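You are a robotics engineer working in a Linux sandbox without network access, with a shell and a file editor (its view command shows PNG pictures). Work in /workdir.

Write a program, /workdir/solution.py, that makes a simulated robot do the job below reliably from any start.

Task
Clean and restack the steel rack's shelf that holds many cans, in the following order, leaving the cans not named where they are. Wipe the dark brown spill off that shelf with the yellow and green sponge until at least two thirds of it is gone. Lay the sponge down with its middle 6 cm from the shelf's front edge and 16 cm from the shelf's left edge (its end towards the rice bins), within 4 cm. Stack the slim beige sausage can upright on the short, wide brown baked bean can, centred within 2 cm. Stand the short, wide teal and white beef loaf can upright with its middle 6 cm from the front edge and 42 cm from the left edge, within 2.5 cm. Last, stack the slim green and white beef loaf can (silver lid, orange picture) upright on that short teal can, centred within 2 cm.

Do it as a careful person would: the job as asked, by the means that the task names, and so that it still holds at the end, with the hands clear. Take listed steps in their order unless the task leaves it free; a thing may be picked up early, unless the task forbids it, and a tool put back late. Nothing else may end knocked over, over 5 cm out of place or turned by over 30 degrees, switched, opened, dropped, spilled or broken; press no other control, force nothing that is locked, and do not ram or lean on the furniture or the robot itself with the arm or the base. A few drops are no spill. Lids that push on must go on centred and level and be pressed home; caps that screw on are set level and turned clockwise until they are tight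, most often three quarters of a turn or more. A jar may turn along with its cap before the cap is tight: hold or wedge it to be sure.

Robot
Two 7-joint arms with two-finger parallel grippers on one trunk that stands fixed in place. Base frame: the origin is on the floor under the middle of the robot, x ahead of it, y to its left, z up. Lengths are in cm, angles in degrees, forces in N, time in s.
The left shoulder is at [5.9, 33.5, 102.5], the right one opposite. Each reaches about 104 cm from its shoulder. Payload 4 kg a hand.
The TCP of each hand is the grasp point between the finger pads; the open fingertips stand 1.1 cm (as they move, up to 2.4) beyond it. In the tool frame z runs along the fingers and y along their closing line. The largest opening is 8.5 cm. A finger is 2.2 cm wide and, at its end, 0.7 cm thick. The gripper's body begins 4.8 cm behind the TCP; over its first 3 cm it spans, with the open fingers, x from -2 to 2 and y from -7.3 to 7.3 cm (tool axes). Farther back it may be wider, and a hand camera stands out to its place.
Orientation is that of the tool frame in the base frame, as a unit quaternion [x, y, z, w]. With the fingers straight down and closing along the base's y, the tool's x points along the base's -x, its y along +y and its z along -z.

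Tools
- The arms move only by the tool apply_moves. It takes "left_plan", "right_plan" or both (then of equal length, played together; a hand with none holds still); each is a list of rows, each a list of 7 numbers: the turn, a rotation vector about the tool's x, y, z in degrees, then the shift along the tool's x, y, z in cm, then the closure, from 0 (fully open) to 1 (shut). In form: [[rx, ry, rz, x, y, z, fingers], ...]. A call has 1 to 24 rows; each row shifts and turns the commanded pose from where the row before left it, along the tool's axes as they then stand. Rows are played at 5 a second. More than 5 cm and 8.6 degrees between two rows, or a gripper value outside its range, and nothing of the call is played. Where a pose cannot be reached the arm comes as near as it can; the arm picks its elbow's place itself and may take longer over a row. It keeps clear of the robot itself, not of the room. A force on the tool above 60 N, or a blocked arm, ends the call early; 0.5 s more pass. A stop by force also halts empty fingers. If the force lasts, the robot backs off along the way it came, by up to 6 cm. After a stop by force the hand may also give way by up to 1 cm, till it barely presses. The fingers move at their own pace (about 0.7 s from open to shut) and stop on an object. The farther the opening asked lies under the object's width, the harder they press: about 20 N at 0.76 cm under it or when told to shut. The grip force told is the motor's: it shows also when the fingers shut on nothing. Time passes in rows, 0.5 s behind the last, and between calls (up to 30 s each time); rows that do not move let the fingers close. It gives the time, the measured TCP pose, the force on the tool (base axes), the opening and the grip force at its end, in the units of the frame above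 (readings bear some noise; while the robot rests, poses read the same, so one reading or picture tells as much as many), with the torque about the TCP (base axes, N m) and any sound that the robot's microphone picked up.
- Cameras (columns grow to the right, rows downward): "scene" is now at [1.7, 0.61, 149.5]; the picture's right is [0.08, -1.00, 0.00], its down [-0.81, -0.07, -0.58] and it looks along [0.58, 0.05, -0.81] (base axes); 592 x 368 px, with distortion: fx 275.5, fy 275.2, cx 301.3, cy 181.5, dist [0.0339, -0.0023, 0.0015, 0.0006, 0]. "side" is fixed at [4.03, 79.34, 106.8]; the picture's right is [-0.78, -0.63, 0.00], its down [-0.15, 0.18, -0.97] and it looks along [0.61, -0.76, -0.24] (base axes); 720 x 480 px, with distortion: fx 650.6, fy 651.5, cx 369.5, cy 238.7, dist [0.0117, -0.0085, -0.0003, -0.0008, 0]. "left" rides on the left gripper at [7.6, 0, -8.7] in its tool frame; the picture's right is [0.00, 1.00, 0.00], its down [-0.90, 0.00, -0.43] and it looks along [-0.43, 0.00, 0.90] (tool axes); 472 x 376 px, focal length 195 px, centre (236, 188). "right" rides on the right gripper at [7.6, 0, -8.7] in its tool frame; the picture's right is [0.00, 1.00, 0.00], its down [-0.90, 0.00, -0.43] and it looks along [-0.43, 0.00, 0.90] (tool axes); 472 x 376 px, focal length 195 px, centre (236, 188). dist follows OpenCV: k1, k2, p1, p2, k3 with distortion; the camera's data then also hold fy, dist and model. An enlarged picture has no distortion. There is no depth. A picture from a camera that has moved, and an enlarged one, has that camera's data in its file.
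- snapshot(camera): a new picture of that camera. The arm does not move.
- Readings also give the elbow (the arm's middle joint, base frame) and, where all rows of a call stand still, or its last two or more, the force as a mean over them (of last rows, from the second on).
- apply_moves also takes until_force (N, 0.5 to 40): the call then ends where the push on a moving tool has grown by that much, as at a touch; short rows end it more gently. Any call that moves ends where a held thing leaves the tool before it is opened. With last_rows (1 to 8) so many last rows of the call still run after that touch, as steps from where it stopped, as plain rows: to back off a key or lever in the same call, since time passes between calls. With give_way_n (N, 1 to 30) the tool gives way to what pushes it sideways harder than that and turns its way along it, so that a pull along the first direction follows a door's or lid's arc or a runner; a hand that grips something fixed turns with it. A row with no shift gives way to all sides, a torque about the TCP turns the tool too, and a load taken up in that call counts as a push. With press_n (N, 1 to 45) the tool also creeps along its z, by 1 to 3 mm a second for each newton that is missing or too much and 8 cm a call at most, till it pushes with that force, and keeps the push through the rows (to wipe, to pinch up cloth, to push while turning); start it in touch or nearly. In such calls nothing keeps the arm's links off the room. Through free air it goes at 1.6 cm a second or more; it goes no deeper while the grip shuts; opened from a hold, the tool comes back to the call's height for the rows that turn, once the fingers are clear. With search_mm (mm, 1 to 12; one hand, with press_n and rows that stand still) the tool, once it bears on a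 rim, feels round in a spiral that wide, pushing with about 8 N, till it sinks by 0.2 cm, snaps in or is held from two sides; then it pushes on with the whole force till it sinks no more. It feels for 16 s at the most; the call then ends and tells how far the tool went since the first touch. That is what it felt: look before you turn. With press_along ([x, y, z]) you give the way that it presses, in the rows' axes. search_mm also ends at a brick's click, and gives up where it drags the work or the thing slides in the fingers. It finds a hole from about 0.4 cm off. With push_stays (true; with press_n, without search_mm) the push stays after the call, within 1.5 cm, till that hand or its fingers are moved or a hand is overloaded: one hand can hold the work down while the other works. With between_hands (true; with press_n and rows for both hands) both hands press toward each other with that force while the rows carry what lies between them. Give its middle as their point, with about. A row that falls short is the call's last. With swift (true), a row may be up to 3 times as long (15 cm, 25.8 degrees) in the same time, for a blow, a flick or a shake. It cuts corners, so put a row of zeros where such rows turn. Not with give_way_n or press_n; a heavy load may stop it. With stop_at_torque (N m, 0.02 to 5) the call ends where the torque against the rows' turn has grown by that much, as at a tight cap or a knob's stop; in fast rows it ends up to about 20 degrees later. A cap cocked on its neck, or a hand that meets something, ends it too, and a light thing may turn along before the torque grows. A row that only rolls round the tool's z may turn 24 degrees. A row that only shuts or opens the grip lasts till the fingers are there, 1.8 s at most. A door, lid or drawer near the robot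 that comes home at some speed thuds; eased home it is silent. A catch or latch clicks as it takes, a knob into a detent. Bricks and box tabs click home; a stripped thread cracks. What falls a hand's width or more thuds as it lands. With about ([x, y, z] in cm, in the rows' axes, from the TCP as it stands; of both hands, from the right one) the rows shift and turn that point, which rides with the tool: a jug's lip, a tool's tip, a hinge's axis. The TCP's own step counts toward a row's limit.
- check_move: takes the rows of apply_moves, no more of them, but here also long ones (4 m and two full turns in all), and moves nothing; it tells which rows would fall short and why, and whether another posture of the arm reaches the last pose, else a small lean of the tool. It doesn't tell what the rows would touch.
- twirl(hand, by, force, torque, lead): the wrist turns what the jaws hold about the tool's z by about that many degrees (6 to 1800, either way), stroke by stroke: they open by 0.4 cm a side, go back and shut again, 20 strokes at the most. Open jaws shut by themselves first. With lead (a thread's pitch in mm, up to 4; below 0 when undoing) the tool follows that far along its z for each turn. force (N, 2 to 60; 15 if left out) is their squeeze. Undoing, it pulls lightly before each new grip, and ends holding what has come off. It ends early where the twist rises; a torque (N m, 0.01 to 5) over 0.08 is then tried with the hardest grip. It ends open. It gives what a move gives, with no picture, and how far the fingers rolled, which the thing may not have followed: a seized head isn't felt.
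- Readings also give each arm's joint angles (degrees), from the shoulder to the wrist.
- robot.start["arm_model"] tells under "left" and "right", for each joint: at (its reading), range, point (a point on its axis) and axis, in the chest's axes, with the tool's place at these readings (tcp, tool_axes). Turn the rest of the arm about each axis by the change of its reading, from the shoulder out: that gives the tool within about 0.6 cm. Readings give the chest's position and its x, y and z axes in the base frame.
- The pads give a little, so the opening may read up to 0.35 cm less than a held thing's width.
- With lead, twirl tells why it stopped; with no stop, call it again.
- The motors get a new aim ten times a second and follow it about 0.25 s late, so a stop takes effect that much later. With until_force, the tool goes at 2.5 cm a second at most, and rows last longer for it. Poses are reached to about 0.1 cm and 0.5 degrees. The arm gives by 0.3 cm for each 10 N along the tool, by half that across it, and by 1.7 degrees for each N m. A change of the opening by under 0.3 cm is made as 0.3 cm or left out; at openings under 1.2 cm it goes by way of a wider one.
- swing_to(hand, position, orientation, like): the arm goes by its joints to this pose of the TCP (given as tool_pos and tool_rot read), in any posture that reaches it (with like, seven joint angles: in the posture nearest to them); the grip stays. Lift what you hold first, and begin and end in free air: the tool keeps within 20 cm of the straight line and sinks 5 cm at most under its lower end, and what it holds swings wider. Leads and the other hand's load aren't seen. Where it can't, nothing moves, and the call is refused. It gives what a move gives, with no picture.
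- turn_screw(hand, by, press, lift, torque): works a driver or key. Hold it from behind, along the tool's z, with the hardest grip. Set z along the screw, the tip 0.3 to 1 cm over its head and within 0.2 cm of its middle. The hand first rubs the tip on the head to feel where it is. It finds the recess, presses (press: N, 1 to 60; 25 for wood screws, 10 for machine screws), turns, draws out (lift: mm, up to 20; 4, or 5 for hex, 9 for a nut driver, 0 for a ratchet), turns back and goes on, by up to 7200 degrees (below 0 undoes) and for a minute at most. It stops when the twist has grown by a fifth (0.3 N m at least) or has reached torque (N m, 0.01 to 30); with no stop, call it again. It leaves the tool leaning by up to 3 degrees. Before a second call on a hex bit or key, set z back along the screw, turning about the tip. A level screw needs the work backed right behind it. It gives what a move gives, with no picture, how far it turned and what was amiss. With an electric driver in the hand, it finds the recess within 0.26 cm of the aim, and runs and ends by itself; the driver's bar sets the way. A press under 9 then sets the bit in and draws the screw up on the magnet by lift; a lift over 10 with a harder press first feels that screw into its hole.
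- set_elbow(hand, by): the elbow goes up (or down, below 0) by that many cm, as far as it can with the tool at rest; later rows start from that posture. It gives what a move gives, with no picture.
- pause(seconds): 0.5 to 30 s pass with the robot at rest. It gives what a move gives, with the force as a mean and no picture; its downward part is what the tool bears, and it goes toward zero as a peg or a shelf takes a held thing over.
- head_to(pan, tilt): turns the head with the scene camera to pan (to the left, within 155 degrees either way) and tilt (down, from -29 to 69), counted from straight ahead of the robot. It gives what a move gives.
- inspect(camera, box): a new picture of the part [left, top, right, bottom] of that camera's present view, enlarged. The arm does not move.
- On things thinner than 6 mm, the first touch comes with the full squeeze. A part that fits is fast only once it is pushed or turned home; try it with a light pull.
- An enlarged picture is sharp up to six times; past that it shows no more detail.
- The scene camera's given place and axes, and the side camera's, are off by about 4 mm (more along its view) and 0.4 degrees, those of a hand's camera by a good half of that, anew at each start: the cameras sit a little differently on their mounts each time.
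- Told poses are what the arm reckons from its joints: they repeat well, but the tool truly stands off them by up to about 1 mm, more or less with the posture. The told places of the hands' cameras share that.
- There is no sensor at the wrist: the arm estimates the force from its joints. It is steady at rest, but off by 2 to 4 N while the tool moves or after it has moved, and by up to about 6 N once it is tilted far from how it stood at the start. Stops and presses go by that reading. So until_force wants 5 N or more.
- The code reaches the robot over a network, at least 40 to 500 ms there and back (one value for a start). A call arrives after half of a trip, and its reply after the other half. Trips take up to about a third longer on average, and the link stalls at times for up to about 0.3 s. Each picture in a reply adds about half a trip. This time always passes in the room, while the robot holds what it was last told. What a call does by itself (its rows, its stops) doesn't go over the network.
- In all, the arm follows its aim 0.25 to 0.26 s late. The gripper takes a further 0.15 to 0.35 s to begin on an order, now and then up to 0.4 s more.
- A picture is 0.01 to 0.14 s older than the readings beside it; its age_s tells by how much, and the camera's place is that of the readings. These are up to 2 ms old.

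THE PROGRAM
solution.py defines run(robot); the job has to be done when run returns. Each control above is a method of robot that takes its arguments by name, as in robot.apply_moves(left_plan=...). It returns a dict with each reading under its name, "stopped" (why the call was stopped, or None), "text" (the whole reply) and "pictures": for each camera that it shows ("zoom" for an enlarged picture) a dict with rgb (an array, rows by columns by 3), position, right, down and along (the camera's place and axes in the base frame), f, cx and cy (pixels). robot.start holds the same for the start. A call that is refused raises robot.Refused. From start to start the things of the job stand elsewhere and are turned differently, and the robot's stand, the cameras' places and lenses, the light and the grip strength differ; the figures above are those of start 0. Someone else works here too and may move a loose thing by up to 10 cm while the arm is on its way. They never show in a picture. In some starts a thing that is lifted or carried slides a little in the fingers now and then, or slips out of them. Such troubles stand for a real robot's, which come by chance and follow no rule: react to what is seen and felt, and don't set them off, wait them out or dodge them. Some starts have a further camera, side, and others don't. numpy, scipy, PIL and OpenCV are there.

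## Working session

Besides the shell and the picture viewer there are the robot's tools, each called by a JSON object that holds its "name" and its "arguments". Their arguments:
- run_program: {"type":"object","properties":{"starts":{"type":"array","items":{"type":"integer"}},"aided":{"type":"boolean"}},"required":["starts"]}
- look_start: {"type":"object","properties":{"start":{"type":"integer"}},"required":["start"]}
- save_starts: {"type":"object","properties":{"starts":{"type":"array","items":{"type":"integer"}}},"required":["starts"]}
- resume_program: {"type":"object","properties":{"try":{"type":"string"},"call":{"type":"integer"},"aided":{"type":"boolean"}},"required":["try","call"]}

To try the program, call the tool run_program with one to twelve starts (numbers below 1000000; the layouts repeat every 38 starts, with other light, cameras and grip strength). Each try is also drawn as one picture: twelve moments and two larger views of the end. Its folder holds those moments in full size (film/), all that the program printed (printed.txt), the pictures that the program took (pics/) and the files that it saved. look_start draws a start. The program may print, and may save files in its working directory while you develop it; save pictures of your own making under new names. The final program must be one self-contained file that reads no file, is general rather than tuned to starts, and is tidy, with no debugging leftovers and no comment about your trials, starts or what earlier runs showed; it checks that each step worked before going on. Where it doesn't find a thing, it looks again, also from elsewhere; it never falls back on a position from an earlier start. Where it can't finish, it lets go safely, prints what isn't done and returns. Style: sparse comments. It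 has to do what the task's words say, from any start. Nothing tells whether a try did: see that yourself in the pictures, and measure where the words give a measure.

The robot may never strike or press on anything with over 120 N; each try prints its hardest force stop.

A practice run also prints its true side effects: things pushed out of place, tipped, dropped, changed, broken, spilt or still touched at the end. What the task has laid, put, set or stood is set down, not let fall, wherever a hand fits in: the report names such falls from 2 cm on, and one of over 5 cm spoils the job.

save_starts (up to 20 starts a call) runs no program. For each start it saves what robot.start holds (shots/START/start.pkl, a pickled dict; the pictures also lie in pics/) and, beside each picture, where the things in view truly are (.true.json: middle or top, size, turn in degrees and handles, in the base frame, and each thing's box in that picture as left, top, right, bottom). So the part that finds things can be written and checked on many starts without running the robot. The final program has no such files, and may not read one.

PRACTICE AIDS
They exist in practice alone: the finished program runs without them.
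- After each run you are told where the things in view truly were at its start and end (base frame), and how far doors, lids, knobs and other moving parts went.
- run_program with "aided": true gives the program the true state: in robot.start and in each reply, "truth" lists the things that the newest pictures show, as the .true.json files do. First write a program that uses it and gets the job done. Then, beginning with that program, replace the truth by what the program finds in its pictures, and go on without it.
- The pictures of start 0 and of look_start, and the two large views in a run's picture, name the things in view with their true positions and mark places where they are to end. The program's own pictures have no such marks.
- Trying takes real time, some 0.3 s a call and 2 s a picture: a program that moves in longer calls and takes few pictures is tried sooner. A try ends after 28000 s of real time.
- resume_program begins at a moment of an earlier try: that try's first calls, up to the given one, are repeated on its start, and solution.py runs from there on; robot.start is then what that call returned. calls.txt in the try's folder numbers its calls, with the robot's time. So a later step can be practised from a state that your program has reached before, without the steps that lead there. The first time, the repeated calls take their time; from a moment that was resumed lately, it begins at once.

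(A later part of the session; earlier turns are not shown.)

```bash
cd /workdir && wc -l src/* && cat t_mc_survey.py && cat ed.py
```

```text
    39 src/explore1.py
    78 src/kin0.py
    16 src/old_fault.txt
   236 src/old_p55_nudge.txt
    78 src/p00_head.py
   109 src/p10_view.py
    64 src/p20_shelf.py
    86 src/p25_things.py
   204 src/p30_cans.py
    71 src/p35_sponge.py
   294 src/p40_arm.py
   122 src/p45_space.py
   142 src/p50_mover.py
   197 src/p55_transfer.py
   146 src/p60_watch.py
   291 src/p70_job.py
    32 src/x_cans.py
    28 src/x_fault.py
    18 src/x_log.py
    33 src/x_run1.py
    55 src/x_run2.py
    19 src/x_survey.py
  2358 total
import t_plan
from t_plan import *
bad=0; N=range(int(sys.argv[1]),int(sys.argv[2])); t0=time.time(); few=0
for n in N:
    s=n%38; rng=np.random.default_rng(n); top=[t for t in things(s) if t['name']=='rack can shelf'][0]['top']
    sh=Shelf(top[0]-15+rng.normal(0,.6),top[1]+46+rng.normal(0,.7),rng.normal(0,.4)) if n else Shelf(59.9,45.7)
    R=Mock(s if n else 6090,vars(t_plan)); m=MJ(R); t_plan.m=m; m.T=(sh,*all_things(s,sh,None)); m.ev=[]; V=[]
    def hv(arm): V.append('%s(%.0f,%.0f)%.0f/%.0f'%(arm.side[0],*sh.local(arm.pose.p)[:2],arm.pose.heading,arm.pose.pitch)); return MJ.hand_view(m,arm)
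    m.hand_view=hv; t=time.time()
    try: m.survey(); res='ok'
    except Failed as e: res='FAIL '+str(e); bad+=1
    if res!='ok' or len(V)<6 or time.time()-t>8: print(n,'%.1f %.1f %.1f'%(*sh.corner[:2],sh.yaw),res,*V,'%.0fs'%(time.time()-t),flush=True)
print(bad,'of',len(N),'%.0fs'%(time.time()-t0))
def sub(p,*pairs):
    import glob
    p=glob.glob('/workdir/src/'+p+'*')[0] if '/' not in p else p
    s=open(p).read()
    for a,b in zip(pairs[::2],pairs[1::2]):
        if isinstance(a,tuple):
            i=s.index(a[0]); j=s.index(a[1],i) if a[1] else len(s); s=s[:i]+b+s[j:]
        else:
            assert a in s,a; s=s.replace(a,b)
    open(p,'w').write(s)
```

```bash
cd /workdir && cat src/p00_head.py src/p40_arm.py src/p45_space.py
```

```text
"""Wipe the can shelf of the steel rack and restack its cans. Lengths in cm, angles in degrees."""
import itertools
from collections import Counter, namedtuple
from contextlib import suppress
from dataclasses import dataclass, field, replace

import cv2
import numpy as np
from scipy.spatial.distance import cdist
from scipy.spatial.transform import Rotation

UP = np.array([0.0, 0.0, 1.0])

SHELF_HEIGHT, SHELF_WIDTH, SHELF_DEPTH = 72.2, 92.0, 30.0
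SHELF_PITCH, BEAM, POST = 33.0, 4.4, 3.0
SHELF_COLOUR = np.array([86.0, 75.0, 64.0])
SPONGE_SIZE = (9.0, 6.0, 3.2)
SPONGE, SAUSAGE, BEANS = "sponge", "sausage can", "baked bean can"
TEAL, GREEN = "teal beef loaf can", "green beef loaf can"
STACKS = {SAUSAGE: BEANS, GREEN: TEAL}

# Places are (distance from the front edge, distance from the left edge).
SPONGE_PLACE = (6.0, 16.0)
TEAL_PLACE = (6.0, 42.0)


class Failed(Exception):
    """A step could not be carried out."""


class Blocked(Failed):
    """There is no room at a place."""

    def __init__(self, words, place):
        super().__init__(words)
        self.place = place


def unit(vector):
    return vector / (np.linalg.norm(vector, axis=-1, keepdims=True) + 1e-9)


def level(heading):
    return np.array([np.cos(np.radians(heading)), np.sin(np.radians(heading)), 0.0])


def turn_about(axis, degrees):
    return Rotation.from_rotvec(np.radians(degrees) * np.asarray(axis)).as_matrix()


def apart(a, b):
    """Horizontal distance."""
    return float(np.hypot(*(np.asarray(a) - b)[:2]))


def half_turn(angle):
    """The direction of a line, from -90 to 90."""
    return (angle + 90) % 180 - 90


def between(values, low, high):
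    return (values > low) & (values < high)


def climb(score, start, steps, rounds=4):
    """Pattern search for the highest score; score takes a batch of parameter rows."""
    best, steps = np.array(start, float), np.array(steps, float)
    pattern = np.array(list(itertools.product((0, -1, 1), repeat=len(best))))
    for _ in range(rounds):
        for _ in range(4):
            values = score(best + pattern * steps)
            pick = int(np.argmax(values))
            best = best + pattern[pick] * steps
            if pick == 0:
                break
        steps = steps / 2
    return best, float(values[pick])



class Pose(namedtuple("Pose", "p R")):
    """A place of the TCP and the tool's axes, as columns."""

    @staticmethod
    def aimed(position, heading, pitch):
        """Fingers along the heading and pitched down, camera on top."""
        ahead, dip = level(heading), np.radians(pitch)
        z = ahead * np.cos(dip) - UP * np.sin(dip)
        x = ahead * np.sin(dip) + UP * np.cos(dip)
        return Pose(np.array(position, float), np.column_stack([x, level(heading - 90), z]))

    @staticmethod
    def from_wrist(wrist, heading, pitch):
        pose = Pose.aimed(wrist, heading, pitch)
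        return pose.shifted(HAND_LENGTH * pose.R[:, 2])

    @property
    def heading(self):
        return float(np.degrees(np.arctan2(self.R[0, 1], -self.R[1, 1])))

    @property
    def pitch(self):
        return float(np.degrees(np.arctan2(-self.R[2, 2], self.R[2, 0])))

    @property
    def wrist(self):
        return self.p - HAND_LENGTH * self.R[:, 2]

    def shifted(self, shift):
        return Pose(self.p + shift, self.R)

    def turned(self, rotation, about):
        return Pose(about + rotation @ (self.p - about), rotation @ self.R)

    def backed(self, back, lift=0.0):
        return self.shifted(lift * UP - back * level(self.heading))

    def place(self, points):
        return self.p + np.asarray(points) @ self.R.T

    def place_balls(self, balls):
        return np.column_stack([self.place(balls[:, :3]), balls[:, 3]])

    def near(self, other, distance, angle):
        return all(np.less(self.gap(other), (distance, angle)))

    def gap(self, other):
        cosine = (np.trace(self.R.T @ other.R) - 1) / 2
        return np.linalg.norm(other.p - self.p), np.degrees(np.arccos(np.clip(cosine, -1, 1)))

    def towards(self, other, shares):
        twist = Rotation.from_matrix(self.R.T @ other.R).as_rotvec()
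        turns = Rotation.from_rotvec(np.outer(shares, twist)).as_matrix()
        return [Pose(self.p + share * (other.p - self.p), self.R @ turn) for share, turn in zip(shares, turns)]


def sweep(waypoints, step, turn):
    """Poses along the waypoints, without the first."""
    poses = []
    for a, b in zip(waypoints, waypoints[1:]):
        distance, angle = a.gap(b)
        count = int(max(distance / step, angle / turn)) + 1
        poses += a.towards(b, np.arange(1, count + 1) / count)
    return poses


FULL_OPENING = 8.5
HAND_LENGTH = 31.0
# Within these angles the wrist stays bent upwards and does not flip.
EASY_JOINTS = np.array([(-100, 5, -100, 14, -130, -113, -100), (120, 110, 100, 141, 130, 25, 100)])
JOINT_STEP, WRIST_MARGIN = 9.0, 14.0
FOLDED_JOINTS = np.array([0.0, 12, 0, 126, 0, 42, 0])


def wrist_margin(joints):
    """How far the wrist is from the posture in which it locks: straight, with its hinge turned sideways."""
    return np.hypot(joints[5], (abs(joints[4]) - 90) / 2)


def fingertip(opening):
    return float(np.interp(opening, (0, 3.4, 5.9, 7.25, 8.5), (2.4, 2.25, 1.85, 1.5, 1.1)))


def hand_balls(opening):
    """The hand as rows of (x, y, z, radius) in the tool frame."""
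    tip, half = fingertip(opening), opening / 2
    balls = [(0, 0, z, 4.0) for z in (-13, -15.5, -18, -21, -24)]
    balls += [(0, 0, -28, 5.2), (0, 0, -HAND_LENGTH, 5.2), (0, 0, -6.9, 2.1), (5.6, 0, -15.2, 1.9)]
    for side in (-1, 1):
        balls += [(x, side * (half + 0.65), tip - z, 0.65) for x in (-0.55, 0.55) for z in (0.55, 1.5, 2.4, 3.3)]
        balls += [(0, side * y, z, 1.35) for y, z in np.linspace((half + 1.85, tip - 5), (5.4, -8.7), 4)]
        balls += [(x, side * y, z, 0.8) for x in (-1.2, 1.2) for y, z in ((1, -5.6), (half / 2 + 1, tip - 6.4))]
        balls += [(-4.4, side * 0.8, z, 1.45) for z in (-9.1, -11.3)]
        balls += [(0, side * (half + 1.3), tip - 4.6, 1.3), (0, side * 2.3, -8, 2.1), (side * 2.6, 0, -10.8, 1.3),
                  (8.1, side, -10.1, 2.2), (5.6, side * 3, -15.2, 1.9)]
    return np.array(balls, float)


# Straight edges of one half of the open gripper as its camera sees them: both ends, in the tool frame.
GRIPPER_EDGES = np.array([
    (-1.16, -4.33, 1.04, -1.17, -4.30, -2.50), (0.94, -4.14, 0.84, -0.96, -4.29, 1.14),
    (0.91, -5.42, -0.56, 0.94, -5.40, -2.42), (1.81, -3.07, -4.75, 1.80, -2.04, -5.96),
    (1.89, -3.81, -5.63, 1.89, -3.26, -6.29), (1.22, -7.26, -4.75, 1.23, -7.33, -4.15),
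    (-0.86, -5.98, -4.19, -0.83, -5.83, -5.17), (0.97, -6.41, -3.52, 0.98, -5.82, -3.31),
    (1.28, -1.45, -4.96, 1.27, -0.74, -4.98), (1.22, -0.68, -4.97, 1.23, -0.08, -5.13)]).reshape(-1, 2, 3)


def mount_error(view, pose):
    """How far a hand camera sits from its told place, in its own axes, going by the open gripper in its picture."""
    ends = pose.place(np.vstack([GRIPPER_EDGES, GRIPPER_EDGES * (1, -1, 1)]))
    points, tangents = np.linspace(ends[:, 0], ends[:, 1], 8), unit(ends[:, 1] - ends[:, 0])

    def score(rows, blur=0):
        match, shown = view.edges(points - (rows @ view.axes)[:, None, None], tangents, blur)
        return match.sum((1, 2)) / (shown.sum((1, 2)) + 10)

    rows = np.array(list(itertools.product(np.arange(-1.4, 1.41, 0.2), repeat=3)))
    error, match = climb(score, rows[np.argmax(score(rows, 2.0))], (0.1, 0.1, 0.1), 5)
    return error * (match > 0.5)


class Stopped(Failed):
    """A move ended before its goal."""


class Arm:
    """One arm: its kinematics, its latest readings and its moves."""

    def __init__(self, robot, side):
        self.robot, self.side, self.reply = robot, side, robot.start
        self.sign = 1 if side == "left" else -1
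        self.asked_opening = FULL_OPENING
        self.held = self.held_from = None
        model = robot.start["arm_model"][side]
        chest, axes = np.array(robot.start["chest position"]), np.array(robot.start["chest axes"])
        self.zero, self.limits = np.array(model["at"]), np.array(model["range"])
        self.pivots = np.array(model["point"]) @ axes + chest
        self.axles = unit(np.array(model["axis"]) @ axes)
        self.rest = Pose(np.array(model["tcp"]) @ axes + chest, (np.array(model["tool_axes"]) @ axes).T)
        self.shoulder = self.pivots[1]
        camera = View(robot.start["pictures"][side])
        self.lens, self.lens_axes = (camera.eye - self.pose.p) @ self.pose.R, camera.axes @ self.pose.R
        self.mount_error = mount_error(camera, self.pose)

    def picture(self):
        pic = self.robot.snapshot(camera=self.side)["pictures"][self.side]
        return dict(pic, position=pic["position"] + self.mount_error @ (pic["right"], pic["down"], pic["along"]))

    def reading(self, name):
        return np.array(self.reply[f"{self.side}_{name}"], float)

    @property
    def pose(self):
        return Pose(self.reading("tool_pos"), Rotation.from_quat(self.reading("tool_rot")).as_matrix())

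    @property
    def joints(self):
        return self.reading("joint angles")

    @property
    def opening(self):
        return float(self.reading("opening"))

    @property
    def cargo(self):
        return self.held and self.held.carried(self.held_from, self.pose)

    def hold(self, thing):
        self.held, self.held_from = thing, self.pose

    def bearing(self, point):
        return float(np.degrees(np.arctan2(*(point - self.shoulder)[1::-1])))

    def forward(self, joints):
        turns = Rotation.from_rotvec(self.axles * np.radians(joints - self.zero)[:, None]).as_matrix()
        rotation, shift, pivots, axles = np.eye(3), np.zeros(3), [], []
        for turn, pivot, axle in zip(turns, self.pivots, self.axles):
            pivots.append(rotation @ pivot + shift)
            axles.append(rotation @ axle)
            rotation = rotation @ turn
            shift = pivots[-1] - rotation @ pivot
        return Pose(rotation @ self.rest.p + shift, rotation @ self.rest.R), np.array(pivots), np.array(axles)

    def follow(self, joints, poses, swivels=None):
        """Last joint angles and link balls of the least motion through the poses; None if out of reach.

        With swivels, the third joint is held at those angles instead."""
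        links, joints = [], joints.copy()
        low = np.minimum(np.maximum(self.limits[:, 0] + 1.5, EASY_JOINTS[0]), joints - 0.5)
        high = np.maximum(np.minimum(self.limits[:, 1] - 1.5, EASY_JOINTS[1]), joints + 0.5)
        least_margin = min(WRIST_MARGIN, wrist_margin(joints) - 2)
        now, pivots, axles = self.forward(joints)
        for index, pose in enumerate(poses):
            if swivels is not None:
                joints[2] = swivels[index]
                now, pivots, axles = self.forward(joints)
            for _ in range(7):
                spin = pose.R @ now.R.T
                error = np.r_[pose.p - now.p, 15 * (spin - spin.T)[(2, 0, 1), (1, 2, 0)]]
                if error @ error < 0.02:
                    break
                jacobian = np.vstack([np.cross(axles, now.p - pivots).T, 30 * axles.T])
                jacobian[:, 2] *= swivels is None
                joints += np.degrees(jacobian.T @ np.linalg.solve(jacobian @ jacobian.T + np.eye(6), error))
                now, pivots, axles = self.forward(joints)
            else:
                return None
            if (joints < low).any() or (joints > high).any() or wrist_margin(joints) < least_margin:
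                return None
            links.append(self.link_balls(pivots))
        return joints, np.vstack(links)

    @staticmethod
    def link_balls(pivots):
        centres = np.vstack([np.linspace(pivots[5], pivots[3], 8), np.linspace(pivots[3], pivots[1], 8)[1:4]])
        return np.column_stack([centres, np.linspace(4.8, 6.2, len(centres))])

    def balls(self):
        """The arm as it stands, in the base frame."""
        return np.vstack([self.pose.place_balls(hand_balls(self.opening)),
                          self.link_balls(self.forward(self.joints)[1])])

    def play(self, rows, **options):
        closure = float(np.clip(1 - self.asked_opening / FULL_OPENING, 0, 1))
        rows = [[*map(float, row), closure] for row in rows]
        for first in range(0, len(rows), 24):
            self.reply = self.robot.apply_moves(**{f"{self.side}_plan": rows[first:first + 24]}, **options)
            if self.reply["stopped"]:
                break
        return self.reply["stopped"]

    def rows(self, waypoints, speed):
        """Rows along the waypoints; where a joint would have to turn fast they are shorter, or the elbow swings."""
        poses, joints = waypoints[:1], self.joints
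        for pose in sweep(waypoints, speed / 5, np.clip(speed / 2, 3, 8)):
            before, joints = joints, (self.follow(joints, [pose]) or [joints])[0]
            count = int(np.abs(joints - before).max() / JOINT_STEP) + 1
            poses += poses[-1].towards(pose, np.arange(1, count + 1) / count)
        return [[*Rotation.from_matrix(a.R.T @ b.R).as_rotvec(degrees=True), *(a.R.T @ (b.p - a.p))]
                for a, b in zip(poses, poses[1:])]

    def move(self, *waypoints, speed=15.0, within=0.6, **options):
        """Go through the waypoints at that many cm a second and make sure of arriving."""
        for _ in range(3):
            stopped = self.play(self.rows([self.pose, *waypoints], speed), **options)
            if stopped:
                raise Stopped(stopped)
            waypoints, speed = waypoints[-1:], min(speed, 5.0)
            distance, angle = self.pose.gap(waypoints[0])
            if distance < within and angle < 2.5:
                return
            if distance > 2.5:
                break
        if distance > 0.8 or angle > 4:
            raise Stopped(f"the {self.side} arm fell {distance:.1f} cm short")

    def swing(self, joints):
        pose = self.forward(joints)[0]
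        self.reply = self.robot.swing_to(hand=self.side, position=pose.p.tolist(), like=joints.tolist(),
                                         orientation=Rotation.from_matrix(pose.R).as_quat().tolist())
        if self.reply["stopped"]:
            raise Stopped(self.reply["stopped"])

    def raise_elbow(self, joints):
        rise = self.forward(joints)[1][3, 2] - self.forward(self.joints)[1][3, 2]
        if rise > 0.5:
            self.reply = self.robot.set_elbow(hand=self.side, by=float(2 * rise))

    def touch_down(self, distance):
        """Sink until the held thing is borne, about that far down; an early touch has to be felt twice."""
        height = self.pose.p[2] - distance
        for force in (6.0, 7.0, 7.0):
            before = self.pose.p[2]
            if not self.play(self.rows([self.pose, self.pose.shifted((height - 1.2 - before) * UP)], 1.0),
                             until_force=force):
                return False
            if self.pose.p[2] < height + 0.4 or (force > 6 and before - self.pose.p[2] < 0.6):
                break
        return self.grips(self.held)

    def grips(self, thing):
        if isinstance(thing, Block):
            return self.opening > 3 and self.reading("grip_force") > 2
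        return abs(self.opening - 2 * thing.radius) < 0.7

    def set_opening(self, opening):
        self.asked_opening = opening
        self.play([[0] * 6] * 2)

    def wait(self, seconds=0.5):
        self.reply = self.robot.pause(seconds=seconds)


def rack_boxes():
    """The rack and the furniture beside it as (low, high) corners in the shelf's axes, with margins."""
    boxes = [((-0.3, 0, -BEAM - 60), (SHELF_DEPTH, SHELF_WIDTH, 0.2)),
             ((SHELF_DEPTH, -20, -70), (60, 120, 100)),
             ((-90, -80, -70), (40, 0, 11)),
             ((-1, SHELF_WIDTH, -70), (40, 130, 60)),
             ((-90, SHELF_WIDTH + 8, -70), (0, 160, 20))]
    boxes += [((-1.2, 0, top - BEAM - 0.4), (SHELF_DEPTH, SHELF_WIDTH, top + 1.5))
              for top in (SHELF_PITCH, 2 * SHELF_PITCH)]
    boxes += [((depth - 1.3, across - 1, -70), (depth + POST + 1, across + POST + 1, 100))
              for depth in (0, SHELF_DEPTH - POST) for across in (0, SHELF_WIDTH - POST)]
    return np.array(boxes, float)


class Space:
    """The room that one arm has, with a given opening and load, among the given things."""

    BOXES = rack_boxes()

    def __init__(self, arm, shelf, things, opening, load=(), other=None, margin=0.0):
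        self.arm, self.shelf, self.things, self.margin = arm, shelf, things, margin
        self.hand = np.array([*hand_balls(opening), *load])
        self.loaded = len(load) > 0
        column = [(*arm.shoulder[:2], z, 6.0) for z in range(78, 106, 5)]
        neck = [(-6, 0, z, 7.0) for z in range(80, 156, 8)]
        self.robot = np.array([*column, *neck, *(other.balls() + (0, 0, 0, 2.5) if other else ())])

    def room(self, centres, radii):
        """Clearance of each group of balls; the shelf's own top counts only when it is nearly touched."""
        local = self.shelf.local(centres)
        gaps = [(box_distance(local, low, high) - radii).min(-1) - self.margin for low, high in self.BOXES]
        gaps[0] = 5 * gaps[0]
        gaps += [(thing.distance(centres) - radii).min(-1) - 0.2 for thing in self.things]
        flat, reach = centres.reshape(-1, 3), self.robot[:, 3] + 8
        near = self.robot[box_distance(self.robot[:, :3], flat.min(0), flat.max(0)) < reach]
        if len(near):
            to_robot = (cdist(flat, near[:, :3]) - near[:, 3]).min(1).reshape(centres.shape[:-1])
            gaps.append((to_robot - radii).min(-1))
        return np.min(gaps, 0)

    def clearance(self, poses):
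        return self.room(np.array([pose.place(self.hand[:, :3]) for pose in poses]), self.hand[:, 3])

    def within_reach(self, pose, spare=0.0):
        return 26.8 + spare < np.linalg.norm(pose.wrist - self.arm.shoulder) < 72 - spare

    def passable(self, joints, waypoints):
        """The joint angles at the end if the way is free and in reach, else None."""
        if not all(map(self.within_reach, waypoints[1:])):
            return None
        gaps = self.clearance(waypoints[:1] + sweep(waypoints, 1.2, 3.5))
        if gaps.min() < min(0, gaps[0] - 0.1):
            return None
        followed = self.arm.follow(joints, sweep(waypoints, 3, 6))
        if followed is None or self.room(followed[1][:, :3], followed[1][:, 3]) < -self.margin:
            return None
        return followed[0]

    def elbow_up(self, joints, pose):
        """The joint angles once the elbow has been raised as far as there is room."""
        for share in (0.0, 0.3, 0.6):
            followed = self.arm.follow(joints, [pose] * 12, np.linspace(1, share, 13)[1:] * joints[2])
            if followed is not None and self.room(followed[1][:, :3], followed[1][:, 3]) > 0.5 - self.margin:
                return followed[0]
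        return joints

    def arc(self, start, goal):
        """Poses between start and goal that take the wrist round the shoulder and turn the hand about it."""
        arm = self.arm
        ends = [(arm.bearing(pose.wrist), apart(pose.wrist, arm.shoulder), pose.wrist[2] - arm.shoulder[2],
                 pose.heading, pose.pitch) for pose in (start, goal)]
        count = int(np.abs(np.subtract(*ends)).max() / 22) + 3
        return [Pose.from_wrist(arm.shoulder + reach * level(bearing) + rise * UP, heading, pitch)
                for bearing, reach, rise, heading, pitch in np.linspace(*ends, count)[1:-1]]

    def detours(self, start, goal, tries):
        def drawn_out(pose, depth, height):
            now = self.shelf.local(pose.p)
            return Pose(self.shelf.point(min(now[0], depth), now[1], max(now[2], height)), pose.R)

        if max(abs(start.heading), abs(goal.heading)) < 80:
            yield []
            middle = start.towards(goal, [0.5])[0]
            upper = self.shelf.local([start.p, goal.p])[:, 2].max()
            for depth, height in ((30, upper), (8, upper), (5, upper), (2.5, 0), (30, 13), (5, 13), (0, 0), (-3, 0),
                                  (-6, 13)):
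                first, mid, last = (drawn_out(pose, depth, height) for pose in (start, middle, goal))
                yield from ([mid], [first], [last], [first, last])
        yield self.arc(start, goal)
        sign = self.arm.sign
        for back, inward, (rise, pitch) in itertools.product((0, 5), (10, 25, 40, 52), ((-2, 28), (2, 40))):
            tucked = Pose.from_wrist(self.arm.shoulder + 28.2 * level(-sign * inward) + rise * UP, sign * 40, pitch)
            first, last = (pose.backed(back * (abs(pose.heading) < 80), back / 2) for pose in (start, goal))
            yield [first, *self.arc(first, tucked), tucked, *self.arc(tucked, last), last]
        random = np.random.default_rng(0)
        for _ in range(tries):
            moved, turned = start.towards(goal, random.uniform(0, 1, 2))
            share = random.uniform(0, 1)
            angles = turned.heading + random.normal(0, 15), np.clip(turned.pitch + random.normal(0, 12), 8, 60)
            if share < 0.3:
                yield [Pose.aimed(moved.p + random.normal((-2, 0, 2), (5, 7, 4)), *angles)]
            else:
                wrist = start.wrist + random.uniform(0, 1) * (goal.wrist - start.wrist)
                via = Pose.from_wrist(wrist + random.normal((-2, 0, 0), 6), *angles)
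                yield [*self.arc(start, via), via, *self.arc(via, goal)]

    def route(self, joints, start, goal, tries=150):
        """Waypoints from start to goal and the joint angles there, or None."""
        if not self.within_reach(goal) or self.clearance([goal])[0] < 0:
            return None
        ways = self.detours(start, goal, tries)
        if self.loaded:
            # A load stays over the shelf if it can, in case it slips.
            ways = sorted(ways, key=lambda via: any(self.shelf.local(pose.p)[0] < 2 for pose in via))
        for via in ways:
            if via and self.clearance(via).min() < 0:
                continue
            end = self.passable(joints, [start, *via, goal])
            if end is not None:
                return [*via, goal], end
        return None
```

```bash
cd /workdir && cat src/p60_watch.py src/p70_job.py
```

```text
class Watcher(Mover):
    """Keeps track of the shelf and of what is on it."""

    def view(self, pic):
        cargo = [arm.cargo for arm in self.arms if arm.held]
        view = View(pic, np.vstack([arm.balls() for arm in self.arms]), cargo)
        view.hide_behind(self.things())
        view.balance(self.shelf)
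        return view

    def hand_view(self, arm):
        return self.view(arm.picture())

    def cargo_view(self, arm):
        return View(arm.picture(), arm.balls())

    def head_view(self):
        return self.view(self.robot.snapshot(camera="scene")["pictures"]["scene"])

    def locate_shelf(self):
        views = [View(self.robot.start["pictures"]["scene"])]
        for pan, tilt in ((0, 44), (15, 54), (-15, 36)):
            self.robot.head_to(pan=pan, tilt=tilt)
            views.append(View(self.robot.snapshot(camera="scene")["pictures"]["scene"]))
            self.shelf, match = find_shelf(views[-2:])
            if match > 0.22:
                return
        raise Failed("the rack was not found")

    def scan(self, arm, middles, deepest):
        """Pictures, each from another place, of the stretches of shelf round these distances from its left edge."""
        views = []
        for middle in middles:
            span = np.clip((middle - 14, middle + 14), 0, SHELF_WIDTH)
            targets = np.vstack([self.shelf.point(0, span), self.shelf.point(26, span, 9)])
            if self.face(arm, targets, deepest=deepest, unlike=views):
                views.append(self.hand_view(arm))
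        return views

    def survey(self):
        self.locate_shelf()
        for arm in self.arms:
            self.draw_back(arm)
        self.unfold(self.right)
        views = self.scan(self.right, (52, 68, 80), -5)
        self.park(self.right)
        self.unfold(self.left)
        views += self.scan(self.left, (40, 24, 12), -5)
        self.shelf = refine_shelf(views, self.shelf)
        self.take_stock(views)
        return views

    def take_stock(self, views):
        self.cans = track_cans(views, self.shelf, self.cans)
        for view in views:
            view.balance(self.shelf)
            for can in self.cans:
                read_label(view, can)
        for name, size in CAN_SIZES.items():
            best = max((can for can in self.cans if not can.name), key=lambda can: likeness(can, name), default=None)
            if best and not self.known(name) and likeness(best, name) > LIKENESS[name]:
                best.middle = best.foot + UP * size[1] / 2
                best.name, (best.radius, best.height) = name, size
        for name, base in STACKS.items():
            if self.known(base) and not self.known(name):
                self.cans += filter(None, [find_stacked(views, name, self.known(base))])
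        self.check_sponge(views)

    def check_sponge(self, views):
        """Note where the sponge lies; tells whether it is still known."""
        def plain(sponge):
            around = sponge.middle + UP + np.array([r * level(a) for r in (2, 4, 5.5) for a in range(0, 360, 30)])
            return np.any([view.sees(around) for view in views if apart(view.eye, sponge.middle) < 38], 0).mean() > 0.85

        if not any(isinstance(arm.held, Block) for arm in self.arms):
            sponge, match = find_sponge(views, self.shelf)
            if match > SPONGE_MATCH and (plain(sponge) or not self.sponge or plain(self.sponge)):
                self.sponge = sponge
            elif self.sponge and plain(self.sponge):
                self.sponge = None
                return False
        return True

    def glance(self, arm):
        """Compare one picture with what is known; gives the things that are no longer where they were."""
        view, gone, sponge = self.hand_view(arm), [], self.sponge
        for can in self.cans:
            view.hide_behind(self.things(can))
            if share_seen(view, can, 36) > 0.6 and not confirm([view], can):
                gone.append(can)
        view.hide_behind(self.cans)
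        return gone if self.check_sponge([view]) else gone + [sponge]

    def advance(self, arm, waypoints, name, **options):
        """Go towards a thing in stages for as long as it stays; gives what the last look found gone."""
        for stage in self.stages(arm, waypoints):
            arm.move(*stage, **options)
            gone = self.glance(arm)
            if any(thing.name == name for thing in gone):
                break
        return gone

    def search(self, point):
        """Look from several places at the part of the shelf round a point."""
        across = np.clip(self.shelf.local(point)[1], 14, SHELF_WIDTH - 14)
        arms = sorted((arm for arm in self.arms if not arm.held), key=lambda arm: -arm.sign * point[1])
        middles = across + np.array([-9, 0, 9]) * arms[0].sign
        for arm in arms:
            self.lift_clear(arm)
        views = self.scan(arms[0], middles, 2)
        if len(views) < 3 and len(arms) > 1:
            self.park(arms[1])
            views = self.scan(arms[0], middles, 2)
        if views:
            self.take_stock(views)
        return views

    def all_as_known(self, arm):
        """Look with one hand and search for what has been moved; tells whether nothing had."""
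        gone = self.glance(arm)
        if gone:
            self.search(gone[0].middle)
        return not gone

    def known(self, name):
        return next((thing for thing in self.things() if thing.name == name), None)

    def find(self, name):
        for across in (None, 18, 46, 74):
            if across:
                self.search(self.shelf.point(0, across))
            if self.known(name):
                return self.known(name)
        raise Failed(f"the {name} was not found")

    def forget(self, thing):
        self.cans = [can for can in self.cans if can is not thing]
        self.sponge = None if thing is self.sponge else self.sponge

    def remember(self, thing):
        if isinstance(thing, Block):
            self.sponge = thing
        else:
            self.cans.append(thing)


Goal = namedtuple("Goal", "name words done attempt")


class Job(Watcher):
    """The steps of the task, each tried again until it is seen to be done."""

    ATTEMPTS = 8

    def __init__(self, robot):
        super().__init__(robot)
        self.spill = self.stained = self.grasp = None
        self.wipes = 0

    def holder(self):
        return next((arm for arm in self.arms if arm.held), None)

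    def reach(self, name, make_plan):
        """Bring a hand before a thing, planning anew after each look until the plan holds."""
        ready = None
        for _ in range(8):
            thing = self.find(name)
            for arm in sorted(self.arms, key=lambda arm: -arm.sign * thing.middle[1]):
                plan = make_plan(arm, thing)
                if plan:
                    break
            else:
                raise Blocked(f"no free way to take the {name}", thing.middle)
            if arm is ready and arm.pose.near(plan.approach[-1], 2, 8):
                return arm, thing, plan
            self.make_way(arm, plan.approach + plan.moves + plan.later, plan.spot)
            arm.asked_opening = plan.opening
            gone = self.advance(arm, plan.approach, name, speed=12)
            ready = None if gone else arm
            if gone:
                self.search(gone[0].middle)
            else:
                self.raise_elbow(arm)
        raise Failed(f"the {name} could not be pinned down")

    def take(self, arm, thing, plan):
        """Put the fingers round a thing, make sure that it is still there, and lift it."""
        arm.asked_opening, expected = plan.opening, thing.middle.copy()
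        gone = self.advance(arm, plan.approach + plan.moves, thing.name, speed=8, within=0.25)
        thing = self.known(thing.name)
        if thing and thing not in gone and apart(thing.middle, expected) < 1.2:
            arm.set_opening(SPONGE_GRIP if thing is self.sponge else 0.0)
            if arm.grips(thing):
                self.note_grasp(arm, thing)
                arm.move(arm.pose.shifted(LIFT * UP), speed=5)
                return
            arm.set_opening(plan.opening)
        arm.move(plan.approach[-1], speed=8)
        self.search(expected)
        raise Failed("the grasp missed")

    def note_grasp(self, arm, thing):
        """The closing fingers centre a thing, and take the soft sponge a little ahead with them."""
        self.forget(thing)
        across = arm.pose.R[:, 1]
        thing.middle = thing.middle + across * (across @ (arm.pose.p - thing.middle))
        if isinstance(thing, Block):
            thing.middle += 0.9 * level(arm.pose.heading)
        else:
            self.grasp = Grasp(thing, arm.pose, self.cargo_view(arm))
            confirm([self.grasp.view], thing)
        arm.hold(thing)

    def take_sponge(self, spot):
        for _ in range(6):
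            arm, sponge, plan = self.reach(SPONGE, lambda arm, sponge: plan_sponge(self, arm, sponge, spot))
            if plan.opening != TWIST_OPENING:
                self.take(arm, sponge, plan)
                return arm
            arm.move(*plan.approach, *plan.moves[:2], speed=6, within=0.2)
            arm.move(*plan.moves[2:], speed=4)
            self.sponge = sponge.carried(plan.moves[1], plan.moves[-2])
        raise Failed("the sponge could not be turned to the hand")

    def take_can(self, name, spots):
        arm, can, plan = self.reach(name, lambda arm, can: plan_can(self, arm, can, spots()))
        self.take(arm, can, plan)
        return arm

    def check_cargo(self, arm):
        """Note how a can now sits in the fingers, and make sure that the load is still held."""
        if isinstance(arm.held, Can) and arm.grips(arm.held):
            fit = fit_held(self.grasp, arm.pose, self.cargo_view(arm))
            if fit.match > HELD_MATCH:
                arm.hold(fit)
            else:
                arm.wait()
        if not arm.grips(arm.held):
            raise Failed(f"the {arm.held.name} slipped")

    def put(self, arm, spots):
        """Carry the held thing to its place and set it down, looking at both before and above the place."""
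        for _ in range(8):
            self.check_cargo(arm)
            landing = plan_landing(self, arm, arm.joints, arm.pose, arm.cargo, spots())
            if landing is None:
                raise Blocked(f"no free way to the place for the {arm.held.name}", spots()[0])
            self.make_way(arm, [*landing.carry, landing.down, landing.away], landing.spot)
            if not self.all_as_known(self.other(arm)):
                continue
            if apart(arm.pose.p, landing.down.p) < 1.2 and arm.pose.near(landing.down, 4.5, 9):
                break
            poses = sweep([arm.pose, *landing.carry], 1.7, 4)
            short = list(itertools.takewhile(lambda pose: apart(pose.p, landing.spot) > 8, poses))
            arm.move(*(short if len(short) > 2 and landing.spot[2] > SHELF_HEIGHT + 1 else poses), speed=9)
        else:
            raise Failed(f"the place for the {arm.held.name} could not be pinned down")
        arm.move(*landing.carry, speed=5, within=0.2)
        if isinstance(arm.held, Block):
            arm.move(landing.down, speed=4)
        elif not arm.touch_down(arm.pose.p[2] - landing.down.p[2]):
            arm.move(landing.carry[-1], speed=5)
            self.search(landing.spot)
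            raise Failed(f"nothing bore the {arm.held.name}")
        self.release(arm, arm.cargo.carried(arm.pose, landing.down), landing.away.shifted(arm.pose.p - landing.down.p))

    def release(self, arm, thing, away):
        arm.hold(None)
        self.remember(thing)
        arm.set_opening(FULL_OPENING)
        arm.move(away, speed=7)
        self.brush = 0.0

    def free_spots(self, point, *crowded):
        """Roomy spots on the front of the shelf, away from where things are to go, the nearest first."""
        spots = self.shelf.point(*np.meshgrid(np.arange(6, 19, 3), np.arange(12, 84, 3))).reshape(-1, 3)
        kept = [(self.shelf.point(*place), 5) for place in (TEAL_PLACE, SPONGE_PLACE)]
        kept += [(place, 11) for place in crowded]
        room = np.min([thing.distance(spots + 2 * UP) for thing in self.things() if apart(thing.middle, point) > 1]
                      + [np.linalg.norm((spots - place)[:, :2], axis=1) - radius for place, radius in kept], 0)
        return list(spots[np.argsort(np.linalg.norm(spots - point, axis=1) - 6 * np.minimum(room, 7))[:8]])

    def recover(self):
        """After a trouble: set aside what is still held, or see where it went."""
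        for arm in self.arms:
            if arm.held:
                arm.wait(1.0)
                where = arm.cargo.foot
                if arm.grips(arm.held):
                    self.put(arm, lambda: self.free_spots(where))
                else:
                    arm.hold(None)
                    arm.set_opening(FULL_OPENING)
                    self.search(where)

    def make_room(self, place):
        """Set aside a can next to a blocked place, of those still to be moved anyway, or else allow a closer fit."""
        waiting = [goal.name for goal in self.goals()[self.progress():]]
        for can in sorted(self.cans, key=lambda can: apart(can.middle, place)):
            if can.name in waiting and not can.stacked and apart(can.middle, place) < 13:
                with suppress(Blocked):
                    self.bring(can.name, lambda: self.free_spots(can.foot, place))
                    return
        self.brush = min(self.brush + 0.35, 1.0)

    def spots_round(self, place, leeway):
        centre = self.shelf.point(*place)
        return [centre] + [centre + leeway * level(heading) for heading in (90, -90, 135, -135, 180, 45, -45, 0)]

    def look_round(self):
        views = self.survey()
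        for across in (None, 46, 18, 74):
            if across:
                views = self.search(self.shelf.point(0, across)) + [self.head_view()]
            for view in views:
                view.hide_behind(self.things())
            self.spill = self.stained = find_spill(views, self.shelf, self.things())
            if self.spill is not None:
                return
        raise Failed("the spill was not found")

    def wipe_once(self):
        cells = self.shelf.grid(SPILL_CELL)
        spot = cells[self.stained].mean(0)
        arm = self.holder() or self.take_sponge(spot)
        strokes = plan_strokes(self, arm, cells[self.stained])
        if strokes is None:
            raise Blocked("no free way over the spill", spot)
        carry, last = strokes
        self.make_way(arm, [*carry, last], spot)
        if not self.all_as_known(self.other(arm)):
            return
        arm.move(*carry, speed=9)
        ends = [pose.shifted(-(LIFT + 0.25) * UP) for pose in (carry[-1], last)]
        arm.move(ends[0], speed=4)
        arm.move(ends[1], *ends, ends[0], speed=7)
        arm.move(carry[-1], speed=4)
        shadow = Block(arm.cargo.middle, arm.cargo.yaw, np.add(SPONGE_SIZE, (3, 3, 6)))
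        stained, shown = stains([self.hand_view(self.other(arm)), self.hand_view(arm), self.head_view()],
                                self.shelf, [shadow, *self.things()])
        nearby = cv2.dilate(self.spill.astype(np.uint8), np.ones((25, 65))) > 0
        self.stained = np.where(shown, stained & nearby, self.stained)
        self.wipes += 1

    def wiped(self):
        return self.wipes > 0 and self.stained.sum() < (0.15 if self.wipes < 3 else 0.28) * self.spill.sum()

    def bring(self, name, spots):
        """Put a thing on the first of the spots that can be had; what stands on it is set aside first."""
        if self.holder() and self.holder().held.name != name:
            self.recover()
        arm, thing = self.holder(), self.known(name)
        if not arm and not thing:
            self.find(name)
            return
        if not arm:
            for can in self.cans:
                if can.name and apart(can.foot, thing.foot) < 4 and can.foot[2] > thing.middle[2]:
                    self.bring(can.name, lambda: self.free_spots(thing.foot))
            arm = self.take_sponge(spots()[0]) if name == SPONGE else self.take_can(name, spots)
        self.put(arm, spots)
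        self.all_as_known(arm)

    def stands_at(self, name, spot, tolerance):
        return self.known(name) is not None and np.linalg.norm(self.known(name).foot - spot) < tolerance

    def goals(self):
        def put_at(name, place, leeway, tolerance):
            return Goal(name, f"put the {name} in its place",
                        lambda: self.shelf and self.stands_at(name, self.shelf.point(*place), tolerance),
                        lambda: self.bring(name, lambda: self.spots_round(place, leeway)))

        def stack(name, base):
            return Goal(name, f"stack the {name} on the {base}",
                        lambda: self.known(base) and self.stands_at(name, self.known(base).top, 1.6),
                        lambda: self.bring(name, lambda: [self.find(base).top]))

        return [Goal(SPONGE, "wipe the spill", self.wiped, self.wipe_once), put_at(SPONGE, SPONGE_PLACE, 2.2, 3.3),
                stack(SAUSAGE, BEANS), put_at(TEAL, TEAL_PLACE, 1.2, 2.0), stack(GREEN, TEAL)]

    def progress(self):
        """How many of the goals are met, counted from the first."""
        return len(list(itertools.takewhile(lambda goal: goal.done(), self.goals())))

    def look_over(self):
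        """Draw both hands out of the shelf and look it over from there."""
        self.take_stock(self.scan(self.right, (58, 70), -5) + self.scan(self.left, (34, 22), -5))

    def work(self):
        """Attend to the first goal that is not met, until a last look shows that all are."""
        self.look_round()
        goals, attempts, trouble = self.goals(), Counter(), None
        while max(attempts.values(), default=0) < self.ATTEMPTS:
            attempts[self.progress()] += 1
            try:
                if trouble:
                    self.recover()
                if isinstance(trouble, Blocked):
                    self.make_room(trouble.place)
                trouble = None
                if self.progress() < max(attempts):
                    self.look_over()
                if self.progress() < len(goals):
                    goals[self.progress()].attempt()
                if self.progress() == len(goals):
                    self.look_over()
                if self.progress() == len(goals):
                    return
            except (Failed, self.robot.Refused) as failure:
                trouble = failure
        raise Failed(trouble or "it did not come out right")

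    def let_go(self):
        """Set down what is held, on a free spot or else right where it is, and draw the hands out."""
        troubles = Failed, self.robot.Refused
        with suppress(*troubles):
            self.recover()
        for arm in self.arms:
            with suppress(*troubles):
                if arm.held:
                    arm.touch_down(arm.cargo.foot[2] - SHELF_HEIGHT)
                    self.release(arm, arm.cargo, arm.pose.backed(6))
            with suppress(*troubles):
                if self.cans:
                    self.scan(arm, [SHELF_WIDTH / 2 - 24 * arm.sign], -5)


def run(robot):
    job = Job(robot)
    try:
        job.work()
    except (Failed, robot.Refused) as trouble:
        job.let_go()
        undone = [goal.words for goal in job.goals() if not goal.done()] or ["the last check"]
        print(f"Stopped: {trouble}. Not done: {'; '.join(undone)}.")
```

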